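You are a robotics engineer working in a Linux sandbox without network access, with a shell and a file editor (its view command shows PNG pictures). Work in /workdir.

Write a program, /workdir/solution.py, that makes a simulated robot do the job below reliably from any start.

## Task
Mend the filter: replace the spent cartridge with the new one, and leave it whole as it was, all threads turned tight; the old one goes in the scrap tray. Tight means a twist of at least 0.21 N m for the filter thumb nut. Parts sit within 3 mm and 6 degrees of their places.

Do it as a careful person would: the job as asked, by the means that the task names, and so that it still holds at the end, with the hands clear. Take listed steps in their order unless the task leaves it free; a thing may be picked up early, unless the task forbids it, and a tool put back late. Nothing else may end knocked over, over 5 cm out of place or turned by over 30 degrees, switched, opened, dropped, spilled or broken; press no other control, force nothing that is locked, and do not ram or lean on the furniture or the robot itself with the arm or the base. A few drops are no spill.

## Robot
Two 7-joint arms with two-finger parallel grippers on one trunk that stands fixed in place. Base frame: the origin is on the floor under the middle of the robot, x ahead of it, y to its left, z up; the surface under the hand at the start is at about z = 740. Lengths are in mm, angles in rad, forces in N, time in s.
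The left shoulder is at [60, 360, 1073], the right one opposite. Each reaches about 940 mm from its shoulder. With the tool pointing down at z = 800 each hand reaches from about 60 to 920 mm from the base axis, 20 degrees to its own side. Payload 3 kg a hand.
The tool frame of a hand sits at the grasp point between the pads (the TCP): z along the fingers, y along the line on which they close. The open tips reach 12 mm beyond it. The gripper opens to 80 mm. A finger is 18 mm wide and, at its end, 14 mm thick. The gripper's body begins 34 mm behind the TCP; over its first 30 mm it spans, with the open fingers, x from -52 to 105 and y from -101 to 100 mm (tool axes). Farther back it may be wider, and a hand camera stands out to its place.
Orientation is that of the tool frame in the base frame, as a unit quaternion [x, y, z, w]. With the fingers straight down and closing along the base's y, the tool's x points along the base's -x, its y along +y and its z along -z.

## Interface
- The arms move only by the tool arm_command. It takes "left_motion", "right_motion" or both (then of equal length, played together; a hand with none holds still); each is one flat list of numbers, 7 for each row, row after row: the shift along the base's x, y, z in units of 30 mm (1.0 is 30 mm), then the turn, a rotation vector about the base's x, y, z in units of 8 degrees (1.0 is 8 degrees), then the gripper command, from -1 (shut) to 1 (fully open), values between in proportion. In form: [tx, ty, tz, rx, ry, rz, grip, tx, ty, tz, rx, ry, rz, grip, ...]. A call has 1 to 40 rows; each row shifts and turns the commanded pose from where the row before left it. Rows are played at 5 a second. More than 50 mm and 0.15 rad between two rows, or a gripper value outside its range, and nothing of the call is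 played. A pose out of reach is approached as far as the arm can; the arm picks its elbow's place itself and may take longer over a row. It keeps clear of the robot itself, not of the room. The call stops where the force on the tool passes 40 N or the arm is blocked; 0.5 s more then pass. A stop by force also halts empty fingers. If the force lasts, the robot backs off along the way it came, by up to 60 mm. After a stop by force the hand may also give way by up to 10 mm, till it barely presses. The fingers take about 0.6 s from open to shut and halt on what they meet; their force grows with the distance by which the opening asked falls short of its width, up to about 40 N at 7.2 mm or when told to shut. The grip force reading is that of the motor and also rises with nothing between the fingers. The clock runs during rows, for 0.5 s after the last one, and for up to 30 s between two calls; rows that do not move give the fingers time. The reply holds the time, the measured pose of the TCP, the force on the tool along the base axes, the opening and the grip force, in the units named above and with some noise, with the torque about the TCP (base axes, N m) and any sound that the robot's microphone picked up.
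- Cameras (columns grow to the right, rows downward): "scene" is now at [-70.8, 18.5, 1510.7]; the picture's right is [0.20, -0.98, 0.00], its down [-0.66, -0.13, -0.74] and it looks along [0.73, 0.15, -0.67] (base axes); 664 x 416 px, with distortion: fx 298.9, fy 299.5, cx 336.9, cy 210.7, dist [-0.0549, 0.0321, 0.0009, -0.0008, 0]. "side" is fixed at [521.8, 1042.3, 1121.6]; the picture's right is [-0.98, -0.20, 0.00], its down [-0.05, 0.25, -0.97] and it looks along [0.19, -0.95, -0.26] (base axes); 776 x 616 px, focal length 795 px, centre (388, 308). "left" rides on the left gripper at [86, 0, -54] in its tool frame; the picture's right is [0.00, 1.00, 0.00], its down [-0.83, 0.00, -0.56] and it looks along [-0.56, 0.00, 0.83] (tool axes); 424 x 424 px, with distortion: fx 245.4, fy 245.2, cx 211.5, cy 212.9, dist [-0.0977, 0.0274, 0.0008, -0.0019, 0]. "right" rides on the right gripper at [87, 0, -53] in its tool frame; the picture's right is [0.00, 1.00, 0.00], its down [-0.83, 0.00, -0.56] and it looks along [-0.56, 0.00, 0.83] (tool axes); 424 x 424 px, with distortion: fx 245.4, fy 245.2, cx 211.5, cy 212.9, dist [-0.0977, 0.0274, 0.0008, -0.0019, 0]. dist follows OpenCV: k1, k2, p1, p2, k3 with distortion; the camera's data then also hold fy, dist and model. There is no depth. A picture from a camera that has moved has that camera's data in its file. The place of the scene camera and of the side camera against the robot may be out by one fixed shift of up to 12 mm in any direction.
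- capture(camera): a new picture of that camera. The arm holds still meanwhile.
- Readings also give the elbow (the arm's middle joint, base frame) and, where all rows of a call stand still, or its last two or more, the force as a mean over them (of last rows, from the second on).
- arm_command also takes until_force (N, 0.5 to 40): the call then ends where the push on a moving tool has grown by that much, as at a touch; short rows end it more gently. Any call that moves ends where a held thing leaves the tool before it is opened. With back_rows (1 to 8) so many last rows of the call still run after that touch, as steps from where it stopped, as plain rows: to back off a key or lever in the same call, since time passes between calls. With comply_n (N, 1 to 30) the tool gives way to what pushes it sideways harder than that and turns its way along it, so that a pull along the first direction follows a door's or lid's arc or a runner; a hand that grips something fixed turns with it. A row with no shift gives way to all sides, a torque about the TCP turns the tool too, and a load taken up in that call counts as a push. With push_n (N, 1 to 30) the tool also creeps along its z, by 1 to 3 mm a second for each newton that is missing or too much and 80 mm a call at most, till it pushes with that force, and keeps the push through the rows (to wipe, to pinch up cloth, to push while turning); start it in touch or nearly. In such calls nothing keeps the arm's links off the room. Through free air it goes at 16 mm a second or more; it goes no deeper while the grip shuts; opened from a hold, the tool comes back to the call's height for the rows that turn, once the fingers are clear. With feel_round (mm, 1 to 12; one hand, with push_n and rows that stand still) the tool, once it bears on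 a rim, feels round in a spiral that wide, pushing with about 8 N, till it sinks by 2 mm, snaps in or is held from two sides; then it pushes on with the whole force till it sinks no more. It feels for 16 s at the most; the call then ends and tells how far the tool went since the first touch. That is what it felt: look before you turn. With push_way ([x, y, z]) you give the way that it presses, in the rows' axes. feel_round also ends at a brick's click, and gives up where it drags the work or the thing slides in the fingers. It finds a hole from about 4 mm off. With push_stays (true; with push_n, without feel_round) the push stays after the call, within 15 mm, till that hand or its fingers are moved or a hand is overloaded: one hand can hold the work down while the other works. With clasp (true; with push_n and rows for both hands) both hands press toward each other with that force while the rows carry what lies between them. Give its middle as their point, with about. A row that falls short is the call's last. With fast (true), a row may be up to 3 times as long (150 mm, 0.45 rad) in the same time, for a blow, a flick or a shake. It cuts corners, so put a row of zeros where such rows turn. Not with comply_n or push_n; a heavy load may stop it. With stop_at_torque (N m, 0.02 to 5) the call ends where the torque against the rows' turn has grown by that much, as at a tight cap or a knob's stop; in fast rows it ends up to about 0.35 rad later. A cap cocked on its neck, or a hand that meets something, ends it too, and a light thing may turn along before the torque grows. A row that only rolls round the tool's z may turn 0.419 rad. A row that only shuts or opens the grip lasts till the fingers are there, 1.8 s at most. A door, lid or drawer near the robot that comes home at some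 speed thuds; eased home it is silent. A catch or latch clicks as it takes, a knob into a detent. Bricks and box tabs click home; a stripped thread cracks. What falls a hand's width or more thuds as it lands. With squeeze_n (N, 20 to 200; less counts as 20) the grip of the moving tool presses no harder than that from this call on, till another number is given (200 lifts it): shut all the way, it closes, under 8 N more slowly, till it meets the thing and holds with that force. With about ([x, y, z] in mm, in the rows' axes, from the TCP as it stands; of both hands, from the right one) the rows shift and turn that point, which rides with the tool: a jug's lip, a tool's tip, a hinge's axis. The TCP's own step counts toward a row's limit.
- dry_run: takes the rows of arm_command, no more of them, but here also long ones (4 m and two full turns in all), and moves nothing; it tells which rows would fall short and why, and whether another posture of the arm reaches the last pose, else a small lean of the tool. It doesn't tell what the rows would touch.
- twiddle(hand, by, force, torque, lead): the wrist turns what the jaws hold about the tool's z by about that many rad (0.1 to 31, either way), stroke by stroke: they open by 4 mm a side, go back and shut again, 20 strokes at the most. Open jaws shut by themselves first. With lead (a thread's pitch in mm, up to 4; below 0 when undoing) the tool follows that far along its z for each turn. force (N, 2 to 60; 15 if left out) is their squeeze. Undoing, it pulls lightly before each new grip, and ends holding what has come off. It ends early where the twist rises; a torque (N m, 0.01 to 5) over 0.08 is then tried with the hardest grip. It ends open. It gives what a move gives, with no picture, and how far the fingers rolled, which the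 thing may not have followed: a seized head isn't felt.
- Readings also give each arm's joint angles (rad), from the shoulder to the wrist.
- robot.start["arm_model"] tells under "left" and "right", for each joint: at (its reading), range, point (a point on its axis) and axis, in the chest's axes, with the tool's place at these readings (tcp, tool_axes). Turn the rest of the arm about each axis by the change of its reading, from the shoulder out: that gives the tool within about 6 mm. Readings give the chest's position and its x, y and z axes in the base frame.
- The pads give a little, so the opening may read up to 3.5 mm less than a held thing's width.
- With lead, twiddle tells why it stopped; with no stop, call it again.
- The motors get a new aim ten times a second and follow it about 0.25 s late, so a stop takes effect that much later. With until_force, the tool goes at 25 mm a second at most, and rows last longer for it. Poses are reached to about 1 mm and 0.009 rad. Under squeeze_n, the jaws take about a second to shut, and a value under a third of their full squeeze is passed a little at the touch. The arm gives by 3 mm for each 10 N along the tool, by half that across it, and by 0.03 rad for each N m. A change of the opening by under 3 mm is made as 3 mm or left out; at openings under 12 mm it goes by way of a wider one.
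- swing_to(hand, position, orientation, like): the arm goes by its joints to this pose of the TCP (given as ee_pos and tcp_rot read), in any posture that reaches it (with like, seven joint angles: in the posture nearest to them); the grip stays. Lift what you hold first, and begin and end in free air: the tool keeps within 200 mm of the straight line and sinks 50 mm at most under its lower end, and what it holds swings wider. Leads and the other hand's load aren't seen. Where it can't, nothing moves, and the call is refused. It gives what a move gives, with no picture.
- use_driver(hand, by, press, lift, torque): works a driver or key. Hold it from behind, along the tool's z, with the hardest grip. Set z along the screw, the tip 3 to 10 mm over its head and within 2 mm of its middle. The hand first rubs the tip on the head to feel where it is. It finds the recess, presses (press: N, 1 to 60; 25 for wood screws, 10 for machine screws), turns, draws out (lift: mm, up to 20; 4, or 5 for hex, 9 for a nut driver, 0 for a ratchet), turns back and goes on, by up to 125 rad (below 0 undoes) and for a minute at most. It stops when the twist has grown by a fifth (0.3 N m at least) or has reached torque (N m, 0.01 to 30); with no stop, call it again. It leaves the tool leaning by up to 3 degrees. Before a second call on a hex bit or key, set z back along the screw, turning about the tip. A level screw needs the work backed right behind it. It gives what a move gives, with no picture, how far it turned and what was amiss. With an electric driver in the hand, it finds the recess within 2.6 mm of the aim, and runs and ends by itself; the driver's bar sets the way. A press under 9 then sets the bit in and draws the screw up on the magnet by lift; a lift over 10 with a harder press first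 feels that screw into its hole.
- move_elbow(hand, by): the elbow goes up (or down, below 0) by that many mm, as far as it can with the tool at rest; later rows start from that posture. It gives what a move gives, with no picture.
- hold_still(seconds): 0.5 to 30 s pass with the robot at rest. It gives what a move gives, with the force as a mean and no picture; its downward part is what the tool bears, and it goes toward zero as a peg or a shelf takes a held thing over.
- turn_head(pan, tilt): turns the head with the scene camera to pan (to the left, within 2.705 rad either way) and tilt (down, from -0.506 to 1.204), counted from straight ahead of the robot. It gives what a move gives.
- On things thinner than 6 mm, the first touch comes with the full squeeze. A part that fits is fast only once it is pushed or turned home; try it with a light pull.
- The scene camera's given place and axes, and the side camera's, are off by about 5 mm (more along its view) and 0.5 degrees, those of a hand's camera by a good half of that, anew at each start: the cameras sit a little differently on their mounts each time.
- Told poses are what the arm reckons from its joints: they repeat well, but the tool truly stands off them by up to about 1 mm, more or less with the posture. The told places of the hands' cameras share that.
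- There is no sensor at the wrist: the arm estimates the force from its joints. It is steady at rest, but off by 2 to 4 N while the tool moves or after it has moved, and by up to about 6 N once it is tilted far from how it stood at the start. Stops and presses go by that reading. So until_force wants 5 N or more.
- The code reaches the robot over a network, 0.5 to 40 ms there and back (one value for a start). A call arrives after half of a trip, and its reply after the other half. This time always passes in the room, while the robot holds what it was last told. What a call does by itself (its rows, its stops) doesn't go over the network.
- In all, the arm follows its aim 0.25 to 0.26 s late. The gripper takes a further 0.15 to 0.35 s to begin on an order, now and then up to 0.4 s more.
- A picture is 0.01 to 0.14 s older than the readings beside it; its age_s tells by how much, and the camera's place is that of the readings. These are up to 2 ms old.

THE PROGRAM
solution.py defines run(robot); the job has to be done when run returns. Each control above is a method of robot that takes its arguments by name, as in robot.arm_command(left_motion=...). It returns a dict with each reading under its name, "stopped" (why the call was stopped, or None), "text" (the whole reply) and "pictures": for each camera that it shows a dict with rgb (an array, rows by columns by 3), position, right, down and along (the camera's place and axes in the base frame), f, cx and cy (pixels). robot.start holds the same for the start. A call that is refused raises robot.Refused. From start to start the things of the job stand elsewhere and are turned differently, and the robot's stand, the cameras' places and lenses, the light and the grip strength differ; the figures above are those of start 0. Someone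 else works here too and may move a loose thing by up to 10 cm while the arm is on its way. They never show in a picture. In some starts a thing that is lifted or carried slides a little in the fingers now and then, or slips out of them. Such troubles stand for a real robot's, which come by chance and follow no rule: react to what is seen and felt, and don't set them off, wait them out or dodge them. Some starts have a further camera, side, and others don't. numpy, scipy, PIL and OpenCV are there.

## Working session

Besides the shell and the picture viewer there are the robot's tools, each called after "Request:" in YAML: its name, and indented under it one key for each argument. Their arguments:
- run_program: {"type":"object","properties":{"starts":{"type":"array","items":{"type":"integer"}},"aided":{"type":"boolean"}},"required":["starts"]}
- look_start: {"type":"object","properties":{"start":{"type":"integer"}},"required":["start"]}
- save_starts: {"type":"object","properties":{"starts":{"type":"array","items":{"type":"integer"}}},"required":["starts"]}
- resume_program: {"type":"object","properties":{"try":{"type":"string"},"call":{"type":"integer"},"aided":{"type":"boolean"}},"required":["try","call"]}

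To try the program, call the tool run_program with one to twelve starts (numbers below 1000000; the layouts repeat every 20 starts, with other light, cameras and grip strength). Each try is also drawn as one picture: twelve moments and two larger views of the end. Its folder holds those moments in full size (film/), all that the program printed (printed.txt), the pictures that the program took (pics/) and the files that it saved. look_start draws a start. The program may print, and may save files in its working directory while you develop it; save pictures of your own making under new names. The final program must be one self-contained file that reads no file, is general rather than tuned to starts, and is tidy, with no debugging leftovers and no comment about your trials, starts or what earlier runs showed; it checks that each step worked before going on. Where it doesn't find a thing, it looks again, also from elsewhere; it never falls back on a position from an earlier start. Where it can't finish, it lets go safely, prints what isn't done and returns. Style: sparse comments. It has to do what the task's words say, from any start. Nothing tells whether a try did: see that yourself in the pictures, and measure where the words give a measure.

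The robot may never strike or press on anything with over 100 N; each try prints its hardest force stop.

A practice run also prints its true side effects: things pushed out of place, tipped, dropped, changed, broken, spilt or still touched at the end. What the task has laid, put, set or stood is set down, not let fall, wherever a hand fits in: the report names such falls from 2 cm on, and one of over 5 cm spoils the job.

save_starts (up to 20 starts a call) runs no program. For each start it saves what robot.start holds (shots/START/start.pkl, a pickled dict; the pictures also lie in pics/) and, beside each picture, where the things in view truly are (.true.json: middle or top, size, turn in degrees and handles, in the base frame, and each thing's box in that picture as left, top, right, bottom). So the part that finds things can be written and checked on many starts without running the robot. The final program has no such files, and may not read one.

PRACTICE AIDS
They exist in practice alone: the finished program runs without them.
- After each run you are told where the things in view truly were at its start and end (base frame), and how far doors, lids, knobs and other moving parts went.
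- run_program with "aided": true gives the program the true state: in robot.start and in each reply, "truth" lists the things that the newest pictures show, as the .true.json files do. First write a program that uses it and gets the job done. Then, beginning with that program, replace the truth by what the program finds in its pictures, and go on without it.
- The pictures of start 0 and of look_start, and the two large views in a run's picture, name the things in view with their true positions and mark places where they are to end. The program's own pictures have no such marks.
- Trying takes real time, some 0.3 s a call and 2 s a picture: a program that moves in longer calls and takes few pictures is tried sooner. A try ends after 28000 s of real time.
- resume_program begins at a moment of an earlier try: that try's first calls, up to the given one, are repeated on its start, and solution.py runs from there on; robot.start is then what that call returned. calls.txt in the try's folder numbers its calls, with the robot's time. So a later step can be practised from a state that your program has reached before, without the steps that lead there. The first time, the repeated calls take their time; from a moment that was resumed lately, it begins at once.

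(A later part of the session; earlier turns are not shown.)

```bash
cd /workdir && cat build.sh && wc -l src/*.py && cat src/core.py
```

```text
#!/bin/bash
cd /workdir
cat src/core.py src/arm.py src/job.py > final.py
if [ "$1" = final ]; then cp final.py solution.py; else cat final.py src/dev.py $1 > solution.py; fi
python -c "import solution"
  167 src/arm.py
  497 src/core.py
   81 src/dev.py
  609 src/job.py
 1354 total
"""Changes the cartridge of a water filter.

The thumb nut, the bowl and the pressure plate come off and are set aside, the spent cartridge goes
into the scrap tray, and the filter is built up again around the new one. Things are found by fitting
their outlines to the pictures. A pose is six numbers: a point and a direction. Units: mm and degrees.
"""
import copy
from collections import namedtuple

import cv2
import numpy as np
from scipy.spatial.transform import Rotation as Rot

UP = np.array([0.0, 0.0, 1.0])
TABLE, BOARD, TRAY_FLOOR, BASE, BLOCK, ROD_TOP = 740, 749, 753, 757, 791, 906


def unit(v):
    return v / np.maximum(np.linalg.norm(v, axis=-1, keepdims=True), 1e-9)


def heading(degrees):
    a = np.radians(degrees)
    return np.stack([np.cos(a), np.sin(a), 0 * a], -1)


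def azimuth(v):
    return np.degrees(np.arctan2(v[1], v[0]))


def apart(a, b):
    return np.hypot(a[..., 0] - b[..., 0], a[..., 1] - b[..., 1])


def lean_of(pose):
    return np.degrees(np.arccos(np.clip(unit(pose[3:])[2], -1, 1)))


# ---------------------------------------------------------------- pictures and outlines

def colour(light=0.0, blue=0.0, red=0.0):
    """Weights of the log colour channels; steps in such a mix don't depend on exposure or cast."""
    return tuple(light / 3 + blue * np.array([-0.6, -0.4, 1.0]) + red * np.array([1.0, -1.0, 0.0]))


GREY = colour(light=1)
Edges = namedtuple('Edges', 'pixel normal length outer')


class View:
    """A picture with its camera; a hand's own fingers and palm are masked out."""

    def __init__(self, pic, mount=(0,) * 6, opening=None):
        self.told = np.array(pic['position'], float), np.array([pic['right'], pic['down'], pic['along']], float)
        self.focal = np.array([pic['f'], pic.get('fy', pic['f'])])
        self.centre = np.array([pic['cx'], pic['cy']])
        self.dist = np.array(pic.get('dist', [0.0] * 5), float)
        self.log = np.log(np.asarray(pic['rgb'], np.float32) + 10)
        self.free = np.zeros(self.log.shape[:2], bool)
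        self.free[2:-2, 2:-2] = True
        if opening is not None:
            rows, cols = np.indices(self.free.shape)
            self.free &= (rows < 380) & ((rows < 271) | (abs(cols - self.centre[0]) < 1.03 * opening - 7))
        self.taken = np.zeros_like(self.free)
        self.cache = {}
        self.remount(mount)

    def less(self, things):
        """The same view, in which the outlines of these things count for nothing else."""
        mask = np.zeros(self.free.shape, np.uint8)
        for thing in things:
            pixel, normal, length, outer = (x[0] for x in thing.shape[0].edges(self, thing.pose[None]))
            along = normal[:, ::-1] * [-1, 1] * (np.minimum(length, 40)[:, None] / 2 + 1)
            cv2.polylines(mask, np.rint(np.stack([pixel - along, pixel + along], 1)[outer]).astype(np.int32), False, 1, 6)
        view = copy.copy(self)
        view.taken = mask > 0
        return view

    def share(self, thing):
        """How much of a thing's outline lies in the picture."""
        e = thing.shape[0].edges(self, thing.pose[None])
        return np.sum(e.length * self.free[self.index(e.pixel)]) / (np.sum(e.length) + 1e-6)

    def remount(self, mount):
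        eye, axes = self.told
        self.eye = eye + np.asarray(mount[:3]) @ axes
        self.axes = Rot.from_rotvec(mount[3:]).as_matrix() @ axes

    def local(self, points):
        return (points - self.eye) @ self.axes.T

    def pixel(self, local):
        depth = np.maximum(local[..., 2], 5)
        x, y = np.clip(local[..., 0] / depth, -2, 2), np.clip(local[..., 1] / depth, -2, 2)
        k1, k2, p1, p2 = self.dist[:4]
        r2 = x * x + y * y
        k = 1 + r2 * (k1 + k2 * r2)
        return np.stack([x * k + 2 * p1 * x * y + p2 * (r2 + 2 * x * x),
                         y * k + 2 * p2 * x * y + p1 * (r2 + 2 * y * y)], -1) * self.focal + self.centre

    def rays(self, pixels):
        flat = cv2.undistortPoints(((pixels - self.centre) / self.focal).reshape(-1, 1, 2), np.eye(3), self.dist)
        return np.c_[flat[:, 0], np.ones(len(flat))] @ self.axes

    def index(self, pixels):
        h, w = self.free.shape
        at = np.rint(pixels).astype(int)
        return np.clip(at[..., 1], 0, h - 1), np.clip(at[..., 0], 0, w - 1)

    def where(self, points):
        return self.index(self.pixel(self.local(points)))

    def shade(self, mix, blur):
        if (mix, blur) not in self.cache:
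            self.cache[mix, blur] = cv2.GaussianBlur(self.log @ np.float32(mix), (0, 0), blur)
        return self.cache[mix, blur]

    def slope(self, mix, blur):
        """Gradient of a colour mix, scaled so that a step peaks at its own height."""
        if (mix, blur, 'slope') not in self.cache:
            down, right = np.gradient(self.shade(mix, blur))
            self.cache[mix, blur, 'slope'] = np.dstack([right, down]) * np.float32(2.5 * np.hypot(blur, 1))
        return self.cache[mix, blur, 'slope']

    def edges(self, point, tangent, outward, shown, outer):
        """Projects short pieces of edge that are given in the camera's axes."""
        plane = np.cross(tangent, point)
        plane *= np.where(np.sum(plane * outward, -1, keepdims=True) < 0, -1, 1)
        size = np.hypot(plane[..., 0], plane[..., 1]) + 1e-9
        length = self.focal[0] * size / np.maximum(point[..., 2], 5) ** 2
        return Edges(self.pixel(point), plane[..., :2] / size[..., None], length * shown * np.where(outer, 1, 0.35),
                     outer)


class Turned:
    """Rims and flanks of a turned part at (centre, axis); its profile runs from bore to bore, foot first."""

    def __init__(self, profile, mixes, contrast, opaque=True):
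        self.mixes, self.contrast, self.opaque = mixes, contrast, opaque
        self.blur = 1.2 if opaque else 2.5
        self.screens = profile[1:-1] if opaque else []
        runs = np.diff(profile, axis=0)
        normals = np.degrees(np.arctan2(-runs[:, 0], runs[:, 1]))
        normals = np.r_[normals[0], normals, normals[-1]]
        rows = []
        for k, (r, z) in enumerate(profile):
            if normals[k + 1] >= normals[k]:
                n = int(np.clip(2 * r, 12, 36))
                rows += [(r, z, (i + 0.5) * 360 / n, *normals[k:k + 2], 0, 2 * np.pi * r / n) for i in range(n)]
            if abs(normals[k + 1]) < 1:
                n = int(np.clip(runs[k, 1] / 5, 2, 14))
                step = runs[k, 1] / n
                rows += [(r, z + (i + 0.5) * step, 0, 0, 0, side, step) for i in range(n) for side in (-1, 1)]
        self.r, self.z, angle, a, b, self.side, self.step = np.array(rows, float).T
        self.round, self.a, self.b = (heading(x).T[:2] for x in (angle, a, b))

    def edges(self, view, poses):
        centre, axis = view.local(poses[:, :3]), unit(poses[:, 3:]) @ view.axes.T
        height = -np.sum(centre * axis, 1, keepdims=True)
        toward = -centre - height * axis
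        away = np.linalg.norm(toward, axis=1, keepdims=True) + 1e-6
        frame = np.stack([toward / away, np.cross(axis, toward / away), axis], 1)
        flank = self.side != 0
        c = np.where(flank, np.minimum(self.r / away, 1), self.round[0])
        s = np.where(flank, self.side * np.sqrt(1 - c * c), self.round[1])
        a, b = (n[0] * (away * c - self.r) + n[1] * (height - self.z) > 0 for n in (self.a, self.b))
        outer = np.where(flank, away > self.r, a != b)
        shown = outer | (a & b & ~flank & self.opaque)
        for r, z in self.screens:
            t = (z - self.z) / (height - self.z + 1e-6)
            crosses = np.hypot(self.r * c * (1 - t) + t * away, self.r * s * (1 - t)) < r - 0.2
            shown &= ~(crosses & (t > 1e-3))
            outer &= ~(crosses & (t < -1e-3))

        def vector(out, around, along):
            return np.stack([out * c - around * s, out * s + around * c, along + 0 * c], -1) @ frame
        return view.edges(centre[:, None] + vector(self.r, 0, self.z), vector(0, self.step * ~flank, self.step * flank),
                          vector(self.a[0] + self.b[0], 0, self.a[1] + self.b[1]), shown, outer)


class Slab:
    """Outline of a level box at (centre of its foot, direction of its length)."""

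    def __init__(self, length, width, low, high, corner, mixes, contrast):
        self.mixes, self.contrast, self.blur = mixes, contrast, 1.2
        rows = []
        for turn, depth, span in ((0, length, width), (90, width, length), (180, length, width), (270, width, length)):
            out, along = heading(turn), heading(turn + 90)
            n = int(np.clip(span / 9, 8, 20))
            step = (span - 2 * corner) / n
            for k in np.arange(n) - (n - 1) / 2:
                rows += [(out * depth / 2 + along * k * step + z * UP, along * step, out, face)
                         for z, face in ((low, -UP), (high, UP))]
        self.elements = np.array(rows).transpose(1, 0, 2)

    def edges(self, view, poses):
        x = unit(poses[:, 3:] * [1, 1, 0])
        frame = np.stack([x, np.cross(UP, x), UP + 0 * x], 1) @ view.axes.T
        point, tangent, a, b = (e @ frame for e in self.elements)
        point = point + view.local(poses[:, :3])[:, None]
        outer = (np.sum(a * point, -1) < 0) != (np.sum(b * point, -1) < 0)
        return view.edges(point, tangent, a + b, outer, outer)


def agreement(shape, view, poses, blur=0):
    """How well the picture bears out the shape at each pose: about 0 for clutter, 1 at best."""
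    poses = np.atleast_2d(poses)
    if len(poses) > 600:
        return np.concatenate([agreement(shape, view, p, blur) for p in np.array_split(poses, len(poses) // 300)])
    total = seen = whole = 0
    for piece in shape:
        e = piece.edges(view, poses)
        at = view.index(e.pixel)
        slopes = [view.slope(mix, max(blur, piece.blur))[at] for mix in (GREY, *piece.mixes)]
        across = np.array([-np.einsum('...k,...k', g, e.normal) for g in slopes])
        power = np.array([np.einsum('...k,...k', g, g) for g in slopes])
        match = np.where(e.outer, np.max(across[1:] * abs(across[1:]) / (power[1:] + piece.contrast ** 2), 0),
                         (2 * across[0] ** 2 - power[0]) / (power[0] + 0.01))
        total += np.sum(e.length * view.free[at] * np.where(view.taken[at], 0, match), 1)
        seen += np.sum(e.length * view.free[at], 1)
        whole += np.sum(e.length, 1)
    return total / np.maximum(seen, 0.75 * whole + 1e-6)


def nearest_edges(view, piece, e, reach):
    """For each piece of edge, the distance along its normal to the picture's edge, and a weight."""
    pixel, normal, length, outer = (x[0] for x in e)
    steps = np.arange(-reach, reach + 0.1, 0.5)
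    at = (pixel[:, None] + steps[:, None] * normal[:, None]).astype(np.float32)
    blur = max(piece.blur, 2 * (reach > 5))
    grey, *own = (-np.sum(cv2.remap(view.slope(mix, blur), at, None, cv2.INTER_LINEAR) * normal[:, None], -1)
                  for mix in (GREY, *piece.mixes))
    strength = np.where(outer[:, None], np.max(own, 0) / piece.contrast, abs(grey) / 0.1)
    left, mid, right = strength[:, :-2], strength[:, 1:-1], strength[:, 2:]
    peaks = np.where((mid > left) & (mid >= right), mid * np.exp(-(steps[1:-1] / reach) ** 2), 0)
    best = np.arange(len(at)), peaks.argmax(1)
    left, mid, right = left[best], mid[best], right[best]
    offset = steps[1:-1][best[1]] + 0.25 * np.clip((right - left) / np.maximum(2 * mid - left - right, 1e-6), -1, 1)
    weight = np.minimum(length / 4, 1) * view.free[view.index(pixel)] * (peaks[best] > 0)
    return offset, weight * mid * mid / (mid * mid + 1)


def settle(model, start, spread, reaches=(6, 4, 3, 2.5)):
    """Robust least squares of the edges that model(x) lists onto the pictures' edges.

    `spread` says how far each of x may stray from `start`.
    """
    start, spread = np.array(start, float), np.array(spread, float)
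    x, loose = start.copy(), np.flatnonzero(spread)
    for reach in reaches:
        now = model(x)
        offset, weight = (np.concatenate(c) for c in zip(*(nearest_edges(*item, reach) for item in now)))
        slopes = np.zeros((len(offset), len(loose)))
        for column, k in enumerate(loose):
            nudged = model(x + np.eye(len(x))[k] * spread[k] / 1000)
            slopes[:, column] = 1000 * np.concatenate([np.sum((b.pixel - a.pixel) * a.normal, -1)[0]
                                                       for (_, _, a), (_, _, b) in zip(now, nudged)])
        step = np.zeros(len(loose))
        for scale in (reach / 1.5, reach / 2, reach / 3, reach / 3):
            w = weight / (1 + ((offset - slopes @ step) / scale) ** 2) ** 2
            step = np.linalg.solve(slopes.T @ (w[:, None] * slopes) + np.eye(len(loose)),
                                   slopes.T @ (w * offset) - (x - start)[loose] / spread[loose])
        x[loose] += step * spread[loose]
    return x


def outline(shape, views, pose):
    return [(view, piece, piece.edges(view, pose[None])) for view in views for piece in shape]


Match = namedtuple('Match', 'score pose')
POSSIBLE, LIKELY, SURE = 0.35, 0.47, 0.6


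def refine(thing, views, pose, spread, reaches=(6, 4, 3, 2.5)):
    pose = settle(lambda x: outline(thing.shape, views, x), pose, spread, reaches)
    pose[3:] = unit(pose[3:])
    return Match(np.mean([agreement(thing.shape, view, pose)[0] for view in views]), pose)


def best(matches):
    return max(matches, key=lambda m: m.score, default=Match(0.0, None))


# ---------------------------------------------------------------- the things of the job

class Fixture:
    """A box-like thing that stands level at a known height."""

    def __init__(self, name, shape, level, size, period, step):
        self.name, self.shape, self.levels, self.size = name, shape, [level], size
        self.stances = [(0, heading(np.arange(0, period, step)))]
        self.pose = None

    def spread(self, pose):
        return [10, 10, 0, 0.1, 0.1, 0]


class Part:
    """A turned part. `grips` is the TCP's height over its centre with the tool upright and at 45 degrees."""

    levels = [TABLE, BOARD, TRAY_FLOOR, BASE, BLOCK]

    def __init__(self, name, profile, mixes, contrast, radius, height, seat, width, grips, tilt, leans, opaque=True):
        self.name, self.radius, self.height, self.width, self.grips, self.tilt = name, radius, height, width, grips, tilt
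        self.shape = [Turned(profile, mixes, contrast, opaque)]
        self.profile = np.array(profile, float) * [radius / max(r for r, _ in profile), 1]
        self.size = radius
        self.seat = seat + height / 2
        self.two_ended = 180 not in leans
        self.stances = []
        for lean in leans:
            ways = heading(np.arange(0, 180 if self.two_ended else 360, 15.0) if 0 < lean < 180 else np.zeros(1))
            self.stances.append((self.rest(lean), ways * np.sin(np.radians(lean)) + UP * np.cos(np.radians(lean))))
        self.pose = None

    def obstacle(self):
        lean = lean_of(self.pose)
        top = self.pose[2] + self.rest(180 - lean)
        if not 10 < lean < 170:
            return column(self.pose, top, self.radius)
        length = self.height * np.sin(np.radians(lean)) + 2 * self.radius * abs(self.pose[5])
        return column(self.pose, top, 0, length, 2 * self.radius, unit(self.pose[3:5]))

    def points(self, pose):
        across = unit(np.cross(pose[3:], [0.3, 0.9, 0.1]))
        ring = heading(np.arange(0, 360, 30.0))[:, :2] @ [across, np.cross(pose[3:], across)]
        return np.concatenate([pose[:3] + z * pose[3:] + r * ring for r, z in [*self.profile, self.profile[1] * [0.6, 1]]])

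    def rest(self, lean):
        """Height of the centre over the lowest point."""
        return np.max(self.profile @ [np.sin(np.radians(lean)), -np.cos(np.radians(lean))])

    def spread(self, pose):
        turn = 0.3 * (abs(pose[5]) < 0.99)
        return [10, 10, 0, turn, turn, 0]


def make_things():
    blue = colour(blue=1)
    tube = [(5.5, -37.5), (20.8, -37.5), (20.8, 37.5), (5.5, 37.5)]
    board = Fixture('board', [Slab(600, 250, 0, 9, 0, [colour(light=0.7, blue=1)], 0.15)], TABLE, 55, 180, 4)
    head = Fixture('filter head', [Slab(150, 130, 0, 8.5, 0, [blue], 0.12),
                                   Slab(79, 79, 8.5, 40, 6, [colour(light=-1)], 0.25)], BOARD, 65, 180, 7.5)
    tray = Fixture('scrap tray', [Slab(120, 120, 0, 30, 10, [colour(red=1)], 0.25)], BOARD, 60, 90, 10)
    nut = Part('thumb nut', [(4, -8), (8, -8), (8, -1.5), (14.1, -1.5), (14.1, 7.6), (4, 7.6)],
               [colour(light=-0.7, blue=0.6)], 0.25, radius=14.3, height=16, seat=888, width=28.5,
               grips=(6.5, 9.5), tilt=0, leans=(0, 45, 90, 180))
    bowl = Part('bowl', [(5, -48.5), (27, -48.5), (27, 40), (24.5, 46.5), (17, 50), (5, 50)],
                [blue], 0.08, radius=29, height=97, seat=BLOCK, width=58,
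                grips=(36.5, 29.5), tilt=0, leans=(0, 90, 180), opaque=False)
    plate = Part('pressure plate', [(4.5, -8), (22.1, -8), (22.1, -3), (12, -3), (12, 8), (4.5, 8)],
                 [colour(blue=-1)], 0.25, radius=22, height=16, seat=866, width=24,
                 grips=(12, 15), tilt=0, leans=(0, 90, 135, 180))
    spent = Part('spent cartridge', tube, [colour(light=-0.3, red=2), colour(red=-0.5)], 0.12,
                 radius=21, height=75, seat=BLOCK, width=42, grips=(23.5, 23.5), tilt=45, leans=(0, 90))
    new = Part('new cartridge', tube, [blue, colour(light=0.3)], 0.12,
               radius=21, height=75, seat=BLOCK, width=42, grips=(23.5, 23.5), tilt=45, leans=(0, 90))
    return board, head, tray, nut, bowl, plate, spent, new


def column(at, top, radius=0.0, length=0.0, width=0.0, way=(1.0, 0.0)):
    """An obstacle: a rounded rectangle that reaches up to `top`."""
    return [at[0], at[1], way[0], way[1], length / 2, width / 2, radius, top]


def gaps(points, columns):
    x, y, c, s, length, width, radius, _ = np.asarray(columns, float).T
    dx, dy = points[:, :1] - x, points[:, 1:2] - y
    return np.hypot(np.maximum(abs(dx * c + dy * s) - length, 0), np.maximum(abs(dy * c - dx * s) - width, 0)) - radius


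class Bench:
    """What is known of where everything is."""

    def __init__(self):
        self.board, self.head, self.tray, *self.parts = make_things()
        self.nut, self.bowl, self.plate, self.spent, self.new = self.parts
        self.stack = [self.spent, self.plate, self.bowl, self.nut]

    def loose(self):
        return [part for part in self.parts if part.pose is not None and part not in self.stack]

    def seated(self, part):
        return np.r_[self.head.pose[:2], part.seat, UP]

    def put_head(self, pose):
        for part in self.stack:
            if part.pose is None:
                part.pose = np.r_[pose[:2], part.seat, UP]
            else:
                part.pose[:2] += pose[:2] - self.head.pose[:2]
        self.head.pose = pose

    def place(self, back, left, z=TABLE):
        """A point given from the board's middle: away from the robot, and to its left."""
        along = self.board.pose[3:] * np.sign(self.board.pose[4])
        return np.r_[self.board.pose[:2], z] + back * np.cross(along, UP) + left * along

    def surfaces(self):
        """Table, board, filter head, tray floor, and the leaflet's stand behind the board."""
        if self.board.pose is None:
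            return [column((600, 0), TABLE, length=800, width=1200)]
        way, head = self.board.pose[3:], self.head.pose
        found = [column(self.place(0, -40), TABLE, 0, 1280, 800, way), column(self.board.pose, BOARD, 0, 600, 250, way),
                 column(head, BASE, 0, 150, 130, head[3:]), column(head, BLOCK, 0, 80, 80, head[3:]),
                 column(self.place(275, 250), 880, 0, 620, 240, way)]
        if self.tray.pose is not None:
            found.append(column(self.tray.pose, TRAY_FLOOR, 0, 116, 116, self.tray.pose[3:]))
        return found

    def obstacles(self, without=None):
        found = self.surfaces() + [column((0, 0), TABLE, 3000)]
        if self.board.pose is not None:
            way, head = self.board.pose[3:], self.head.pose
            found += [column(head, 783, 0, 152, 16, head[3:]), column(head, 797, 37), column(head, ROD_TOP, 4),
                      column(self.place(300, 250), 1010, 0, 620, 200, way),
                      column(self.place(0, -760), 2000, 0, 200, 2000, way)]
        if self.tray.pose is not None:
            for out in heading(azimuth(self.tray.pose[3:]) + np.arange(0, 360, 90)):
                found.append(column(self.tray.pose[:3] + 58.5 * out, BOARD + 30, 0, 3, 120, out))
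        return np.array(found + [p.obstacle() for p in self.parts if p.pose is not None and p is not without])

    def floor(self, points):
        columns = np.array(self.surfaces())
        return np.max(np.where(gaps(np.atleast_2d(points), columns) <= 0, columns[:, -1], 0), 1)

    def rise(self, points, beside, above, without=None):
        """How far these points have to go up to be clear of everything; below 0 if they have room to spare."""
        columns = self.obstacles(without)
        return np.max(np.where(gaps(points, columns) < beside, columns[:, -1] + above - points[:, 2:], -1000))

    def in_tray(self, part):
        inside = column(self.tray.pose, 0, 0, 90, 90, self.tray.pose[3:])
        low = part.pose[2] - part.rest(lean_of(part.pose)) < TRAY_FLOOR + 6
        return low and gaps(part.pose[None], [inside])[0, 0] <= 0

    def unexplained(self, view, thing):
        known = [t for t in (self.head, self.tray, *self.loose()) if t.pose is not None and t is not thing]
        return view.less(known) if thing in self.parts else view

    def search(self, thing, view, near=None, radius=150):
        """The best matches of a thing at rest in a picture, two for each way in which it can lie."""
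        view = self.unexplained(view, thing)
        middle = np.r_[near[:2], TABLE + 25] if near is not None else view.eye + view.axes[2] * (
            view.eye[2] - TABLE) / max(-view.axes[2, 2], 0.5)
        size = thing.size * view.focal[0] / np.linalg.norm(view.eye - middle)
        blur = min((1.2, 2, 3, 4.5, 6), key=lambda b: abs(b - 0.2 * size))
        piece = thing.shape[0]
        stands_out = np.max([view.shade(mix, round(size / 2.5, 1)) - view.shade(mix, round(min(2.5 * size, 70)))
                             for mix in piece.mixes], 0)
        stride = int(np.ceil(1.2 * blur))
        likely = (stands_out > 0.25 * piece.contrast) | (thing is self.board)
        pixels = stride * np.argwhere((view.free & likely)[::stride, ::stride])
        if not len(pixels):
            return []
        rays = view.rays(pixels[np.argsort(-stands_out[tuple(pixels.T)])][:, ::-1].astype(float))
        rays = rays[rays[:, 2] < -0.2]
        levels, rays = np.tile(thing.levels, len(rays)), np.repeat(rays, len(thing.levels), 0)
        matches = []
        for height, ways in thing.stances:
            points = view.eye + rays * ((levels + height - view.eye[2]) / rays[:, 2])[:, None]
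            floor = self.floor(points)
            valid = floor == levels if thing in self.parts else (floor > 0) & (floor <= BLOCK)
            if near is not None:
                valid &= apart(points, near) < radius
            points = points[valid][:60000 // len(ways)]
            if not len(points):
                continue
            poses = np.c_[np.repeat(points, len(ways), 0), np.tile(ways, (len(points), 1))]
            scores = agreement(thing.shape, view, poses, blur)
            for _ in range(2):
                pose = poses[scores.argmax()]
                matches.append(refine(thing, [view], pose, thing.spread(pose), (2 * blur + 2, blur + 3, 4, 3, 2.5)))
                scores[apart(poses, pose) < 0.7 * thing.size] = -1
        return sorted(matches, key=lambda m: -m.score)

    def track(self, thing, view, tolerance):
        """Checks a thing against a picture and follows it if it has moved. False if it isn't seen there."""
        match = refine(thing, [self.unexplained(view, thing)], thing.pose, thing.spread(thing.pose))
        if match.score < SURE:
            moved = best(self.search(thing, view, thing.pose))
            if moved.score > max(LIKELY, match.score + 0.12):
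                match = moved
        if match.score < LIKELY:
            return False
        if apart(match.pose, thing.pose) > tolerance or abs(match.pose[3:] @ thing.pose[3:]) < 0.99:
            if thing is self.head:
                self.put_head(match.pose)
            else:
                thing.pose = match.pose
        return True

    def refresh(self, view):
        for thing in (self.head, self.tray, *self.loose()):
            if view.share(thing) > 0.7:
                self.track(thing, view, 4)
```

```bash
cd /workdir && cat src/arm.py && cat src/dev.py && cat lg.py dv.py
```

```text
# ---------------------------------------------------------------- the arms

class Setback(Exception):
    """A step went wrong in a way that another attempt may mend."""


class Stuck(Exception):
    """The job can't be finished."""


def orientation(yaw, tilt):
    """The tool points down, turned by yaw; a tilt swings its tips ahead and its camera down."""
    return Rot.from_euler('ZY', [yaw, -tilt], degrees=True) * Rot.from_quat([0, 1, 0, 0])


def turned(turn, pose, shift=0):
    return np.r_[turn.apply(pose[:3]) + shift, turn.apply(pose[3:])]


def hand_points(opening):
    """Points on the fingers, the gripper's body, its camera and the wrist, in the tool frame."""
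    body = [(x, y, -34 - 0.25 * abs(x)) for x in np.linspace(-52, 52, 11) for y in np.linspace(-101, 101, 21)]
    sides = [(x, y, z) for x in (-52, 52) for y in np.linspace(-101, 101, 17) for z in (-62, -80, -100)]
    camera = [(x, y, z) for x, z in ((66, -38), (80, -34), (93, -34), (105, -34), (108, -52), (112, -70), (95, -88))
              for y in (-22, -8, 8, 22)]
    fingers = [(x, side * (opening / 2 + y), z) for side in (-1, 1) for x in (-9, 0, 9)
               for y, z in ((0, 12), (7, 12), (14, 12), (0, -5), (15, -8), (23, -19), (32, -30))]
    wrist = [(*58 * way[:2], z) for way in heading(np.arange(0, 360, 20)) for z in (-125, -160, -200, -240, -280)]
    return np.array(body + sides + camera + fingers + wrist)


class Arm:
    """One arm. Rows are relative, so it keeps the pose that was last asked for."""

    CAMERA = np.array([86.0, 0.0, -54.0])

    def __init__(self, robot, side):
        self.robot, self.side = robot, side
        self.sign = 1 if side == 'left' else -1
        self.shoulder = np.array([60.0, 360.0 * self.sign, 1073.0])
        self.opening = 80.0
        self.mount = None
        self.part = self.hold = None
        self.adopt(robot.start)

    def reading(self, name):
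        return np.array(self.reply[f'{self.side}_{name}'], float)

    def adopt(self, reply):
        self.reply = reply
        self.at, self.turn = self.reading('ee_pos'), Rot.from_quat(self.reading('tcp_rot'))
        _, across, along = self.turn.as_matrix().T
        wound = self.bearing(self.at) + self.sign * np.degrees(self.reading('joint angles')[6])
        yaw = wound + (azimuth(across) - 90 - wound + 180) % 360 - 180
        self.angles = np.array([yaw, np.degrees(np.arctan2(along @ heading(yaw), -along[2]))])

    def bearing(self, point):
        return azimuth(point[:2] - self.shoulder[:2])

    def windings(self, point, yaw):
        """The ways to write this yaw that the last joint can turn to."""
        return [y for y in (yaw - 360, yaw, yaw + 360) if -198 < self.sign * (y - self.bearing(point)) < 110]

    def spans(self, point, angles, spare=0):
        along = orientation(*angles).apply(UP)
        flange = point[:3] - 207 * along - self.shoulder
        return np.hypot(np.linalg.norm(np.cross(flange, along)) - 88, flange @ along) < 710 - spare

    def points(self, at, angles, opening=None, loaded=True):
        points = hand_points(self.opening if opening is None else opening)
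        if loaded and self.part:
            points = np.r_[points, self.part.points(self.hold)]
        return orientation(*angles).apply(points) + at

    def rows(self, path, step, degrees=8):
        rows, at, turn = [], self.at, self.turn
        for point, angles in path:
            shift, spin = point - at, (orientation(*angles) * turn.inv()).as_rotvec(degrees=True)
            n = int(np.ceil(max(np.linalg.norm(shift) / step, np.linalg.norm(spin) / degrees, 1)))
            rows += [[*shift / 30 / n, *spin / 8 / n]] * n
            at, turn = point, orientation(*angles)
        return rows

    def motion(self, rows):
        return {f'{self.side}_motion': [float(x) for row in rows for x in (*row, self.opening / 40 - 1)]}

    def reaches(self, path):
        """Whether the arm can go through these poses one after the other."""
        if not all(self.spans(*pose) for pose in path):
            return False
        steps = []
        for (a, turn_a), (b, turn_b) in zip([(self.at, self.angles), *path], path):
            n = int(np.max(np.abs(np.subtract(turn_b, turn_a))) // 35) + 1
            steps += zip(np.linspace(a, b, n + 1)[1:], np.linspace(turn_a, turn_b, n + 1)[1:])
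        try:
            return 'every row is in reach' in self.robot.dry_run(**self.motion(self.rows(steps, 2000, 90)))['text']
        except self.robot.Refused:
            return False

    def send(self, rows, **options):
        """Plays rows; True if a touch or a feel ended them."""
        for first in range(0, len(rows), 40):
            self.reply = self.robot.arm_command(**self.motion(rows[first:first + 40]), **options)
            stopped = self.reply['stopped']
            if self.part and (self.reading('gripper_width') < 8 or 'left the tool' in (stopped or '')):
                self.adopt(self.reply)
                raise Setback(f'the {self.part.name} slipped out')
            if stopped:
                self.adopt(self.reply)
                if 'feel_round' in options or 'as was asked' in stopped:
                    return True
                raise Setback(stopped)
        return False

    def follow(self, path, step=30, **options):
        """Goes through (point, angles) poses; True if a touch ended it."""
        goal, angles = path[-1]
        far = np.linalg.norm(goal - self.at) > 3
        if self.send(self.rows(path, step), **options):
            return True
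        self.adopt(self.reply)
        slack = (self.turn * orientation(*angles).inv()).as_rotvec()
        if np.linalg.norm(self.at - goal) > 4 or np.linalg.norm(slack) > 0.05:
            raise Setback(f'the {self.side} arm fell short')
        self.at = goal + 0.5 * far * (self.at - goal)
        self.turn = Rot.from_rotvec(0.5 * far * slack) * orientation(*angles)
        self.angles = np.array(angles, float)
        return False

    def lift(self, by, step=15):
        self.follow([(self.at + by * UP, self.angles)], step)

    def lower(self, goal, step):
        """Goes down to the goal or to a touch, which it tries twice; returns how far it stayed above the goal."""
        touched = np.inf
        while self.follow([(goal, self.angles)], step, until_force=7):
            above = self.at[2] - goal[2]
            if above < 1 or touched - above < 1.5:
                return above
            touched = above
            self.lift(2.5)
            step = min(step, 1.5)
        return 0.0

    def jaws(self, opening, squeeze=40):
        if opening:
            self.part = self.hold = None
        self.opening = opening
        self.send([[0] * 6], squeeze_n=squeeze)
        return self.reading('gripper_width')

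    def grasp(self, part):
        """Notes that the shut fingers hold this part."""
        self.part = part
        self.hold = turned(self.turn.inv(), part.pose - np.r_[self.at, 0, 0, 0]) * [1, 0, 1, 1, 0, 1]
        self.hold[3:] = unit(self.hold[3:])

    def twiddle(self, **options):
        self.adopt(self.robot.twiddle(hand=self.side, **options))
        self.opening = float(self.reading('gripper_width'))
        return self.reply['stopped']

    def look(self):
        pic = self.robot.capture(camera=self.side)['pictures'][self.side]
        return View(pic, np.zeros(6) if self.mount is None else self.mount, self.reading('gripper_width'))


# ================================================================ development harness
import pickle, sys, traceback, time, random
np.set_printoptions(precision=1, suppress=True, linewidth=200)
_T, _LOG, _J = {}, [], {}
_NM = {'thumb nut': 'filter thumb nut', 'bowl': 'filter bowl', 'board': 'filter parts board'}
def _truth(th): return _T.get(_NM.get(th.name, th.name))
def _err(th, pose=None):
    pose = th.pose if pose is None else pose
    if pose is None: return f'{th.name}: none'
    t = _truth(th); s = f'{th.name} {pose[:3]} lean {lean_of(pose):.0f} az {azimuth(pose[3:]):.0f}'
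    return s + (f" err {pose[:3] - t['centre']} true tilt {t['tilt']}" if t else '')
def _clock():
    j = _J['job']; return max(a.reply['clock'] for a in j.arms)
def _say(*a): print(f'[{_clock():6.0f}]', *a)
class _Robot:
    def __init__(s, r): s._r = r; s.Refused = r.Refused; s.start = r.start; s.drop = None
    def __getattr__(s, n):
        f = getattr(s._r, n)
        def g(**k):
            if n == 'arm_command' and s.drop is not None and _J['job'].arm.part:
                arm = _J['job'].arm; key = arm.side + '_motion'; rows = np.reshape(k[key], (-1, 7))
                d = np.cumsum(np.linalg.norm(rows[:, :3], axis=1) * 30)
                if d[-1] > s.drop and 'until_force' not in k:
                    i = int(np.searchsorted(d, s.drop)); rows = rows[:i + 3].copy(); w = (arm.reading('gripper_width') + 12) / 40 - 1
                    rows[max(i - 1, 0):, 6] = min(w, 1); s.drop = None
                    r = f(**{key: rows.ravel().tolist()}); r['stopped'] = 'the held thing left the tool'; _say('INJECTED drop of', arm.part.name, r[arm.side + '_ee_pos'])
                    return r
                s.drop -= d[-1]
            r = f(**k)
            for t in r.get('truth', []): _T[t['name']] = t
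            if n == 'capture':
                fr = sys._getframe(1); tags = []
                while fr and len(tags) < 6:
                    if fr.f_code.co_name not in ('look', 'peer', 'w', 'persist', 'run', '_run'): tags.append(fr.f_code.co_name + (':' + fr.f_locals['part'].name if getattr(fr.f_locals.get('part'), 'name', None) else ''))
                    fr = fr.f_back
                j = _J['job']; b = j.bench
                _LOG.append(dict(tag=' '.join(tags[:2]), pic=r['pictures'][k['camera']], truth=r.get('truth'), all=dict(_T), w=float(j.arm.reading('gripper_width')), hand=k['camera'], mount=j.arm.mount,
                                 p=j.arm.reading('ee_pos'), q=j.arm.reading('tcp_rot'), hold=j.arm.hold, clock=_clock(), stack=[p.name for p in b.stack],
                                 poses={t.name: None if t.pose is None else t.pose.copy() for t in (b.board, b.head, b.tray, *b.parts)}))
            elif n == 'dry_run':
                if 'every row' not in r['text']: _say('  dry:', r['text'][:110].replace('\n', ' '))
            elif (r.get('stopped') and 'as was asked' not in r['stopped']) or 'heard' in r.get('text', ''):
                h = _J['job'].arm.side; _say('  stop:', n, r['stopped'], r[h + '_ee_pos'], r[h + '_ft_force'], [l for l in r['text'].split('\n') if 'heard' in l])
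            return r
        return g
def _wrap(cls, name, show):
    f = getattr(cls, name)
    def w(self, *a, **k):
        r = f(self, *a, **k); m = show(self, r, *a)
        if m: _say(name, m)
        return r
    setattr(cls, name, w)
_wrap(Job, 'calibrate', lambda j, r: f'{j.arm.side} {j.arm.mount[:3]} {np.degrees(j.arm.mount[3:]).round(2).tolist()} {_err(j.bench.head)}')
_wrap(Job, 'examine', lambda j, r, p, g: f'#{len(_LOG)} {r} {_err(p)}')
_wrap(Job, 'weigh', lambda j, r, p, v, m: f'  {r.score:.2f} lean {lean_of(r.pose):.0f}')
_wrap(Job, 'examine_rod', lambda j, r, p: f'#{len(_LOG)} {r} {_err(p)} head {j.bench.head.pose[:2]}')
_wrap(Job, 'choose_grasp', lambda j, r, p: f'  {j.arm.side} ' + ('none' if r[0] is None else f'{r[0].at} {r[0].angles} open {r[1]:.0f}'))
_wrap(Job, 'check_hold', lambda j, r, v: f'  {j.arm.hold[:3]} {j.upright_tilt():.1f}' + (f" true {j.arm.turn.inv().apply(_truth(j.arm.part)['centre'] - j.arm.reading('ee_pos'))}" if _T else ''))
_wrap(Job, 'placing', lambda j, r, *a: f'  {r[0]} {r[1]}')
_wrap(Arm, 'lower', lambda a, r, g, s: f'  above {r:.1f} z {a.at[2]:.1f} F {a.reading("ft_force")}' if r else None)
_wrap(Job, 'twist', lambda j, r, d: _J.setdefault('tw', []).append(round(float(r), 2)))
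_wrap(Job, 'tighten', lambda j, r: str(_J.get('tw')))
_lifted = Job.lifted
def _lift(self, part):
    _lifted(self, part); n = _J.setdefault('n', {}); n[part.name] = n.get(part.name, 0) + 1
    self.robot.drop = _J['rng'].uniform(*_DROPS[part.name, n[part.name]]) if (part.name, n[part.name]) in _DROPS else None
Job.lifted = _lift
_DROPS = {}
_run = run
def run(robot):
    init = Job.__init__
    def keep(self, r): init(self, r); _J['job'] = self
    Job.__init__ = keep; _J['rng'] = random.Random(str(robot.start['left_ee_pos']) + str(_DROPS))
    for t in robot.start.get('truth', []): _T[t['name']] = t
    t0 = time.process_time()
    try: _run(_Robot(robot))
    except Exception: print(traceback.format_exc()[-1500:])
    finally:
        pickle.dump(_LOG, open('log.pkl', 'wb')); print('cpu', round(time.process_time() - t0), 'pics', len(_LOG))
import pickle, glob, cv2, numpy as np, sys
def load(run): return pickle.load(open(glob.glob(f'/workdir/runs/{run}*/log.pkl')[0],'rb'))
def sheet(ims,cols,sc=1.0,out='/workdir/v/m.png',names=None):
    L=[]
    for k,im in enumerate(ims):
        if im.dtype!=np.uint8: im=np.clip(im,0,255).astype(np.uint8)
        if im.ndim==2: im=np.dstack([im]*3)
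        im=cv2.resize(im,None,fx=sc,fy=sc,interpolation=cv2.INTER_AREA if sc<1 else cv2.INTER_CUBIC).copy()
        if names: cv2.putText(im,names[k],(3,12),0,0.4,(0,255,255),1)
        L.append(im)
    h=max(i.shape[0] for i in L); w=max(i.shape[1] for i in L)
    W=np.zeros((h*((len(L)+cols-1)//cols),w*min(cols,len(L)),3),np.uint8)
    for k,i in enumerate(L): W[k//cols*h:k//cols*h+i.shape[0],k%cols*w:k%cols*w+i.shape[1]]=i
    cv2.imwrite(out,W[...,::-1])
import sys; sys.path.insert(0,'/workdir/src')
from lg import *
import time
np.set_printoptions(precision=2,suppress=True,linewidth=200)
def draw(rgb,items,sc=3,crop=True,gamma=0.7):
    im=(255*(rgb/255.)**gamma).astype(np.uint8)
    im=cv2.resize(im,None,fx=sc,fy=sc,interpolation=cv2.INTER_CUBIC); pts=[]
    for v,p,e in items:
        for px,n,l,s in zip(e.pixel[0],e.normal[0],e.length[0],np.broadcast_to(e.outer,e.length.shape)[0]):
            if l>0 and abs(px).max()<2000:
                c=(px+0.5)*sc-0.5; cv2.circle(im,tuple(np.rint(c).astype(int)),1,(0,255,0) if s else (0,200,255),-1); pts.append(c)
    if crop and pts:
        a=np.clip(np.min(pts,0)-30,0,im.shape[1]-40).astype(int); b=(np.maximum(np.max(pts,0)+30,a+40)).astype(int)
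        im=im[a[1]:b[1],a[0]:b[0]]
    return im
```

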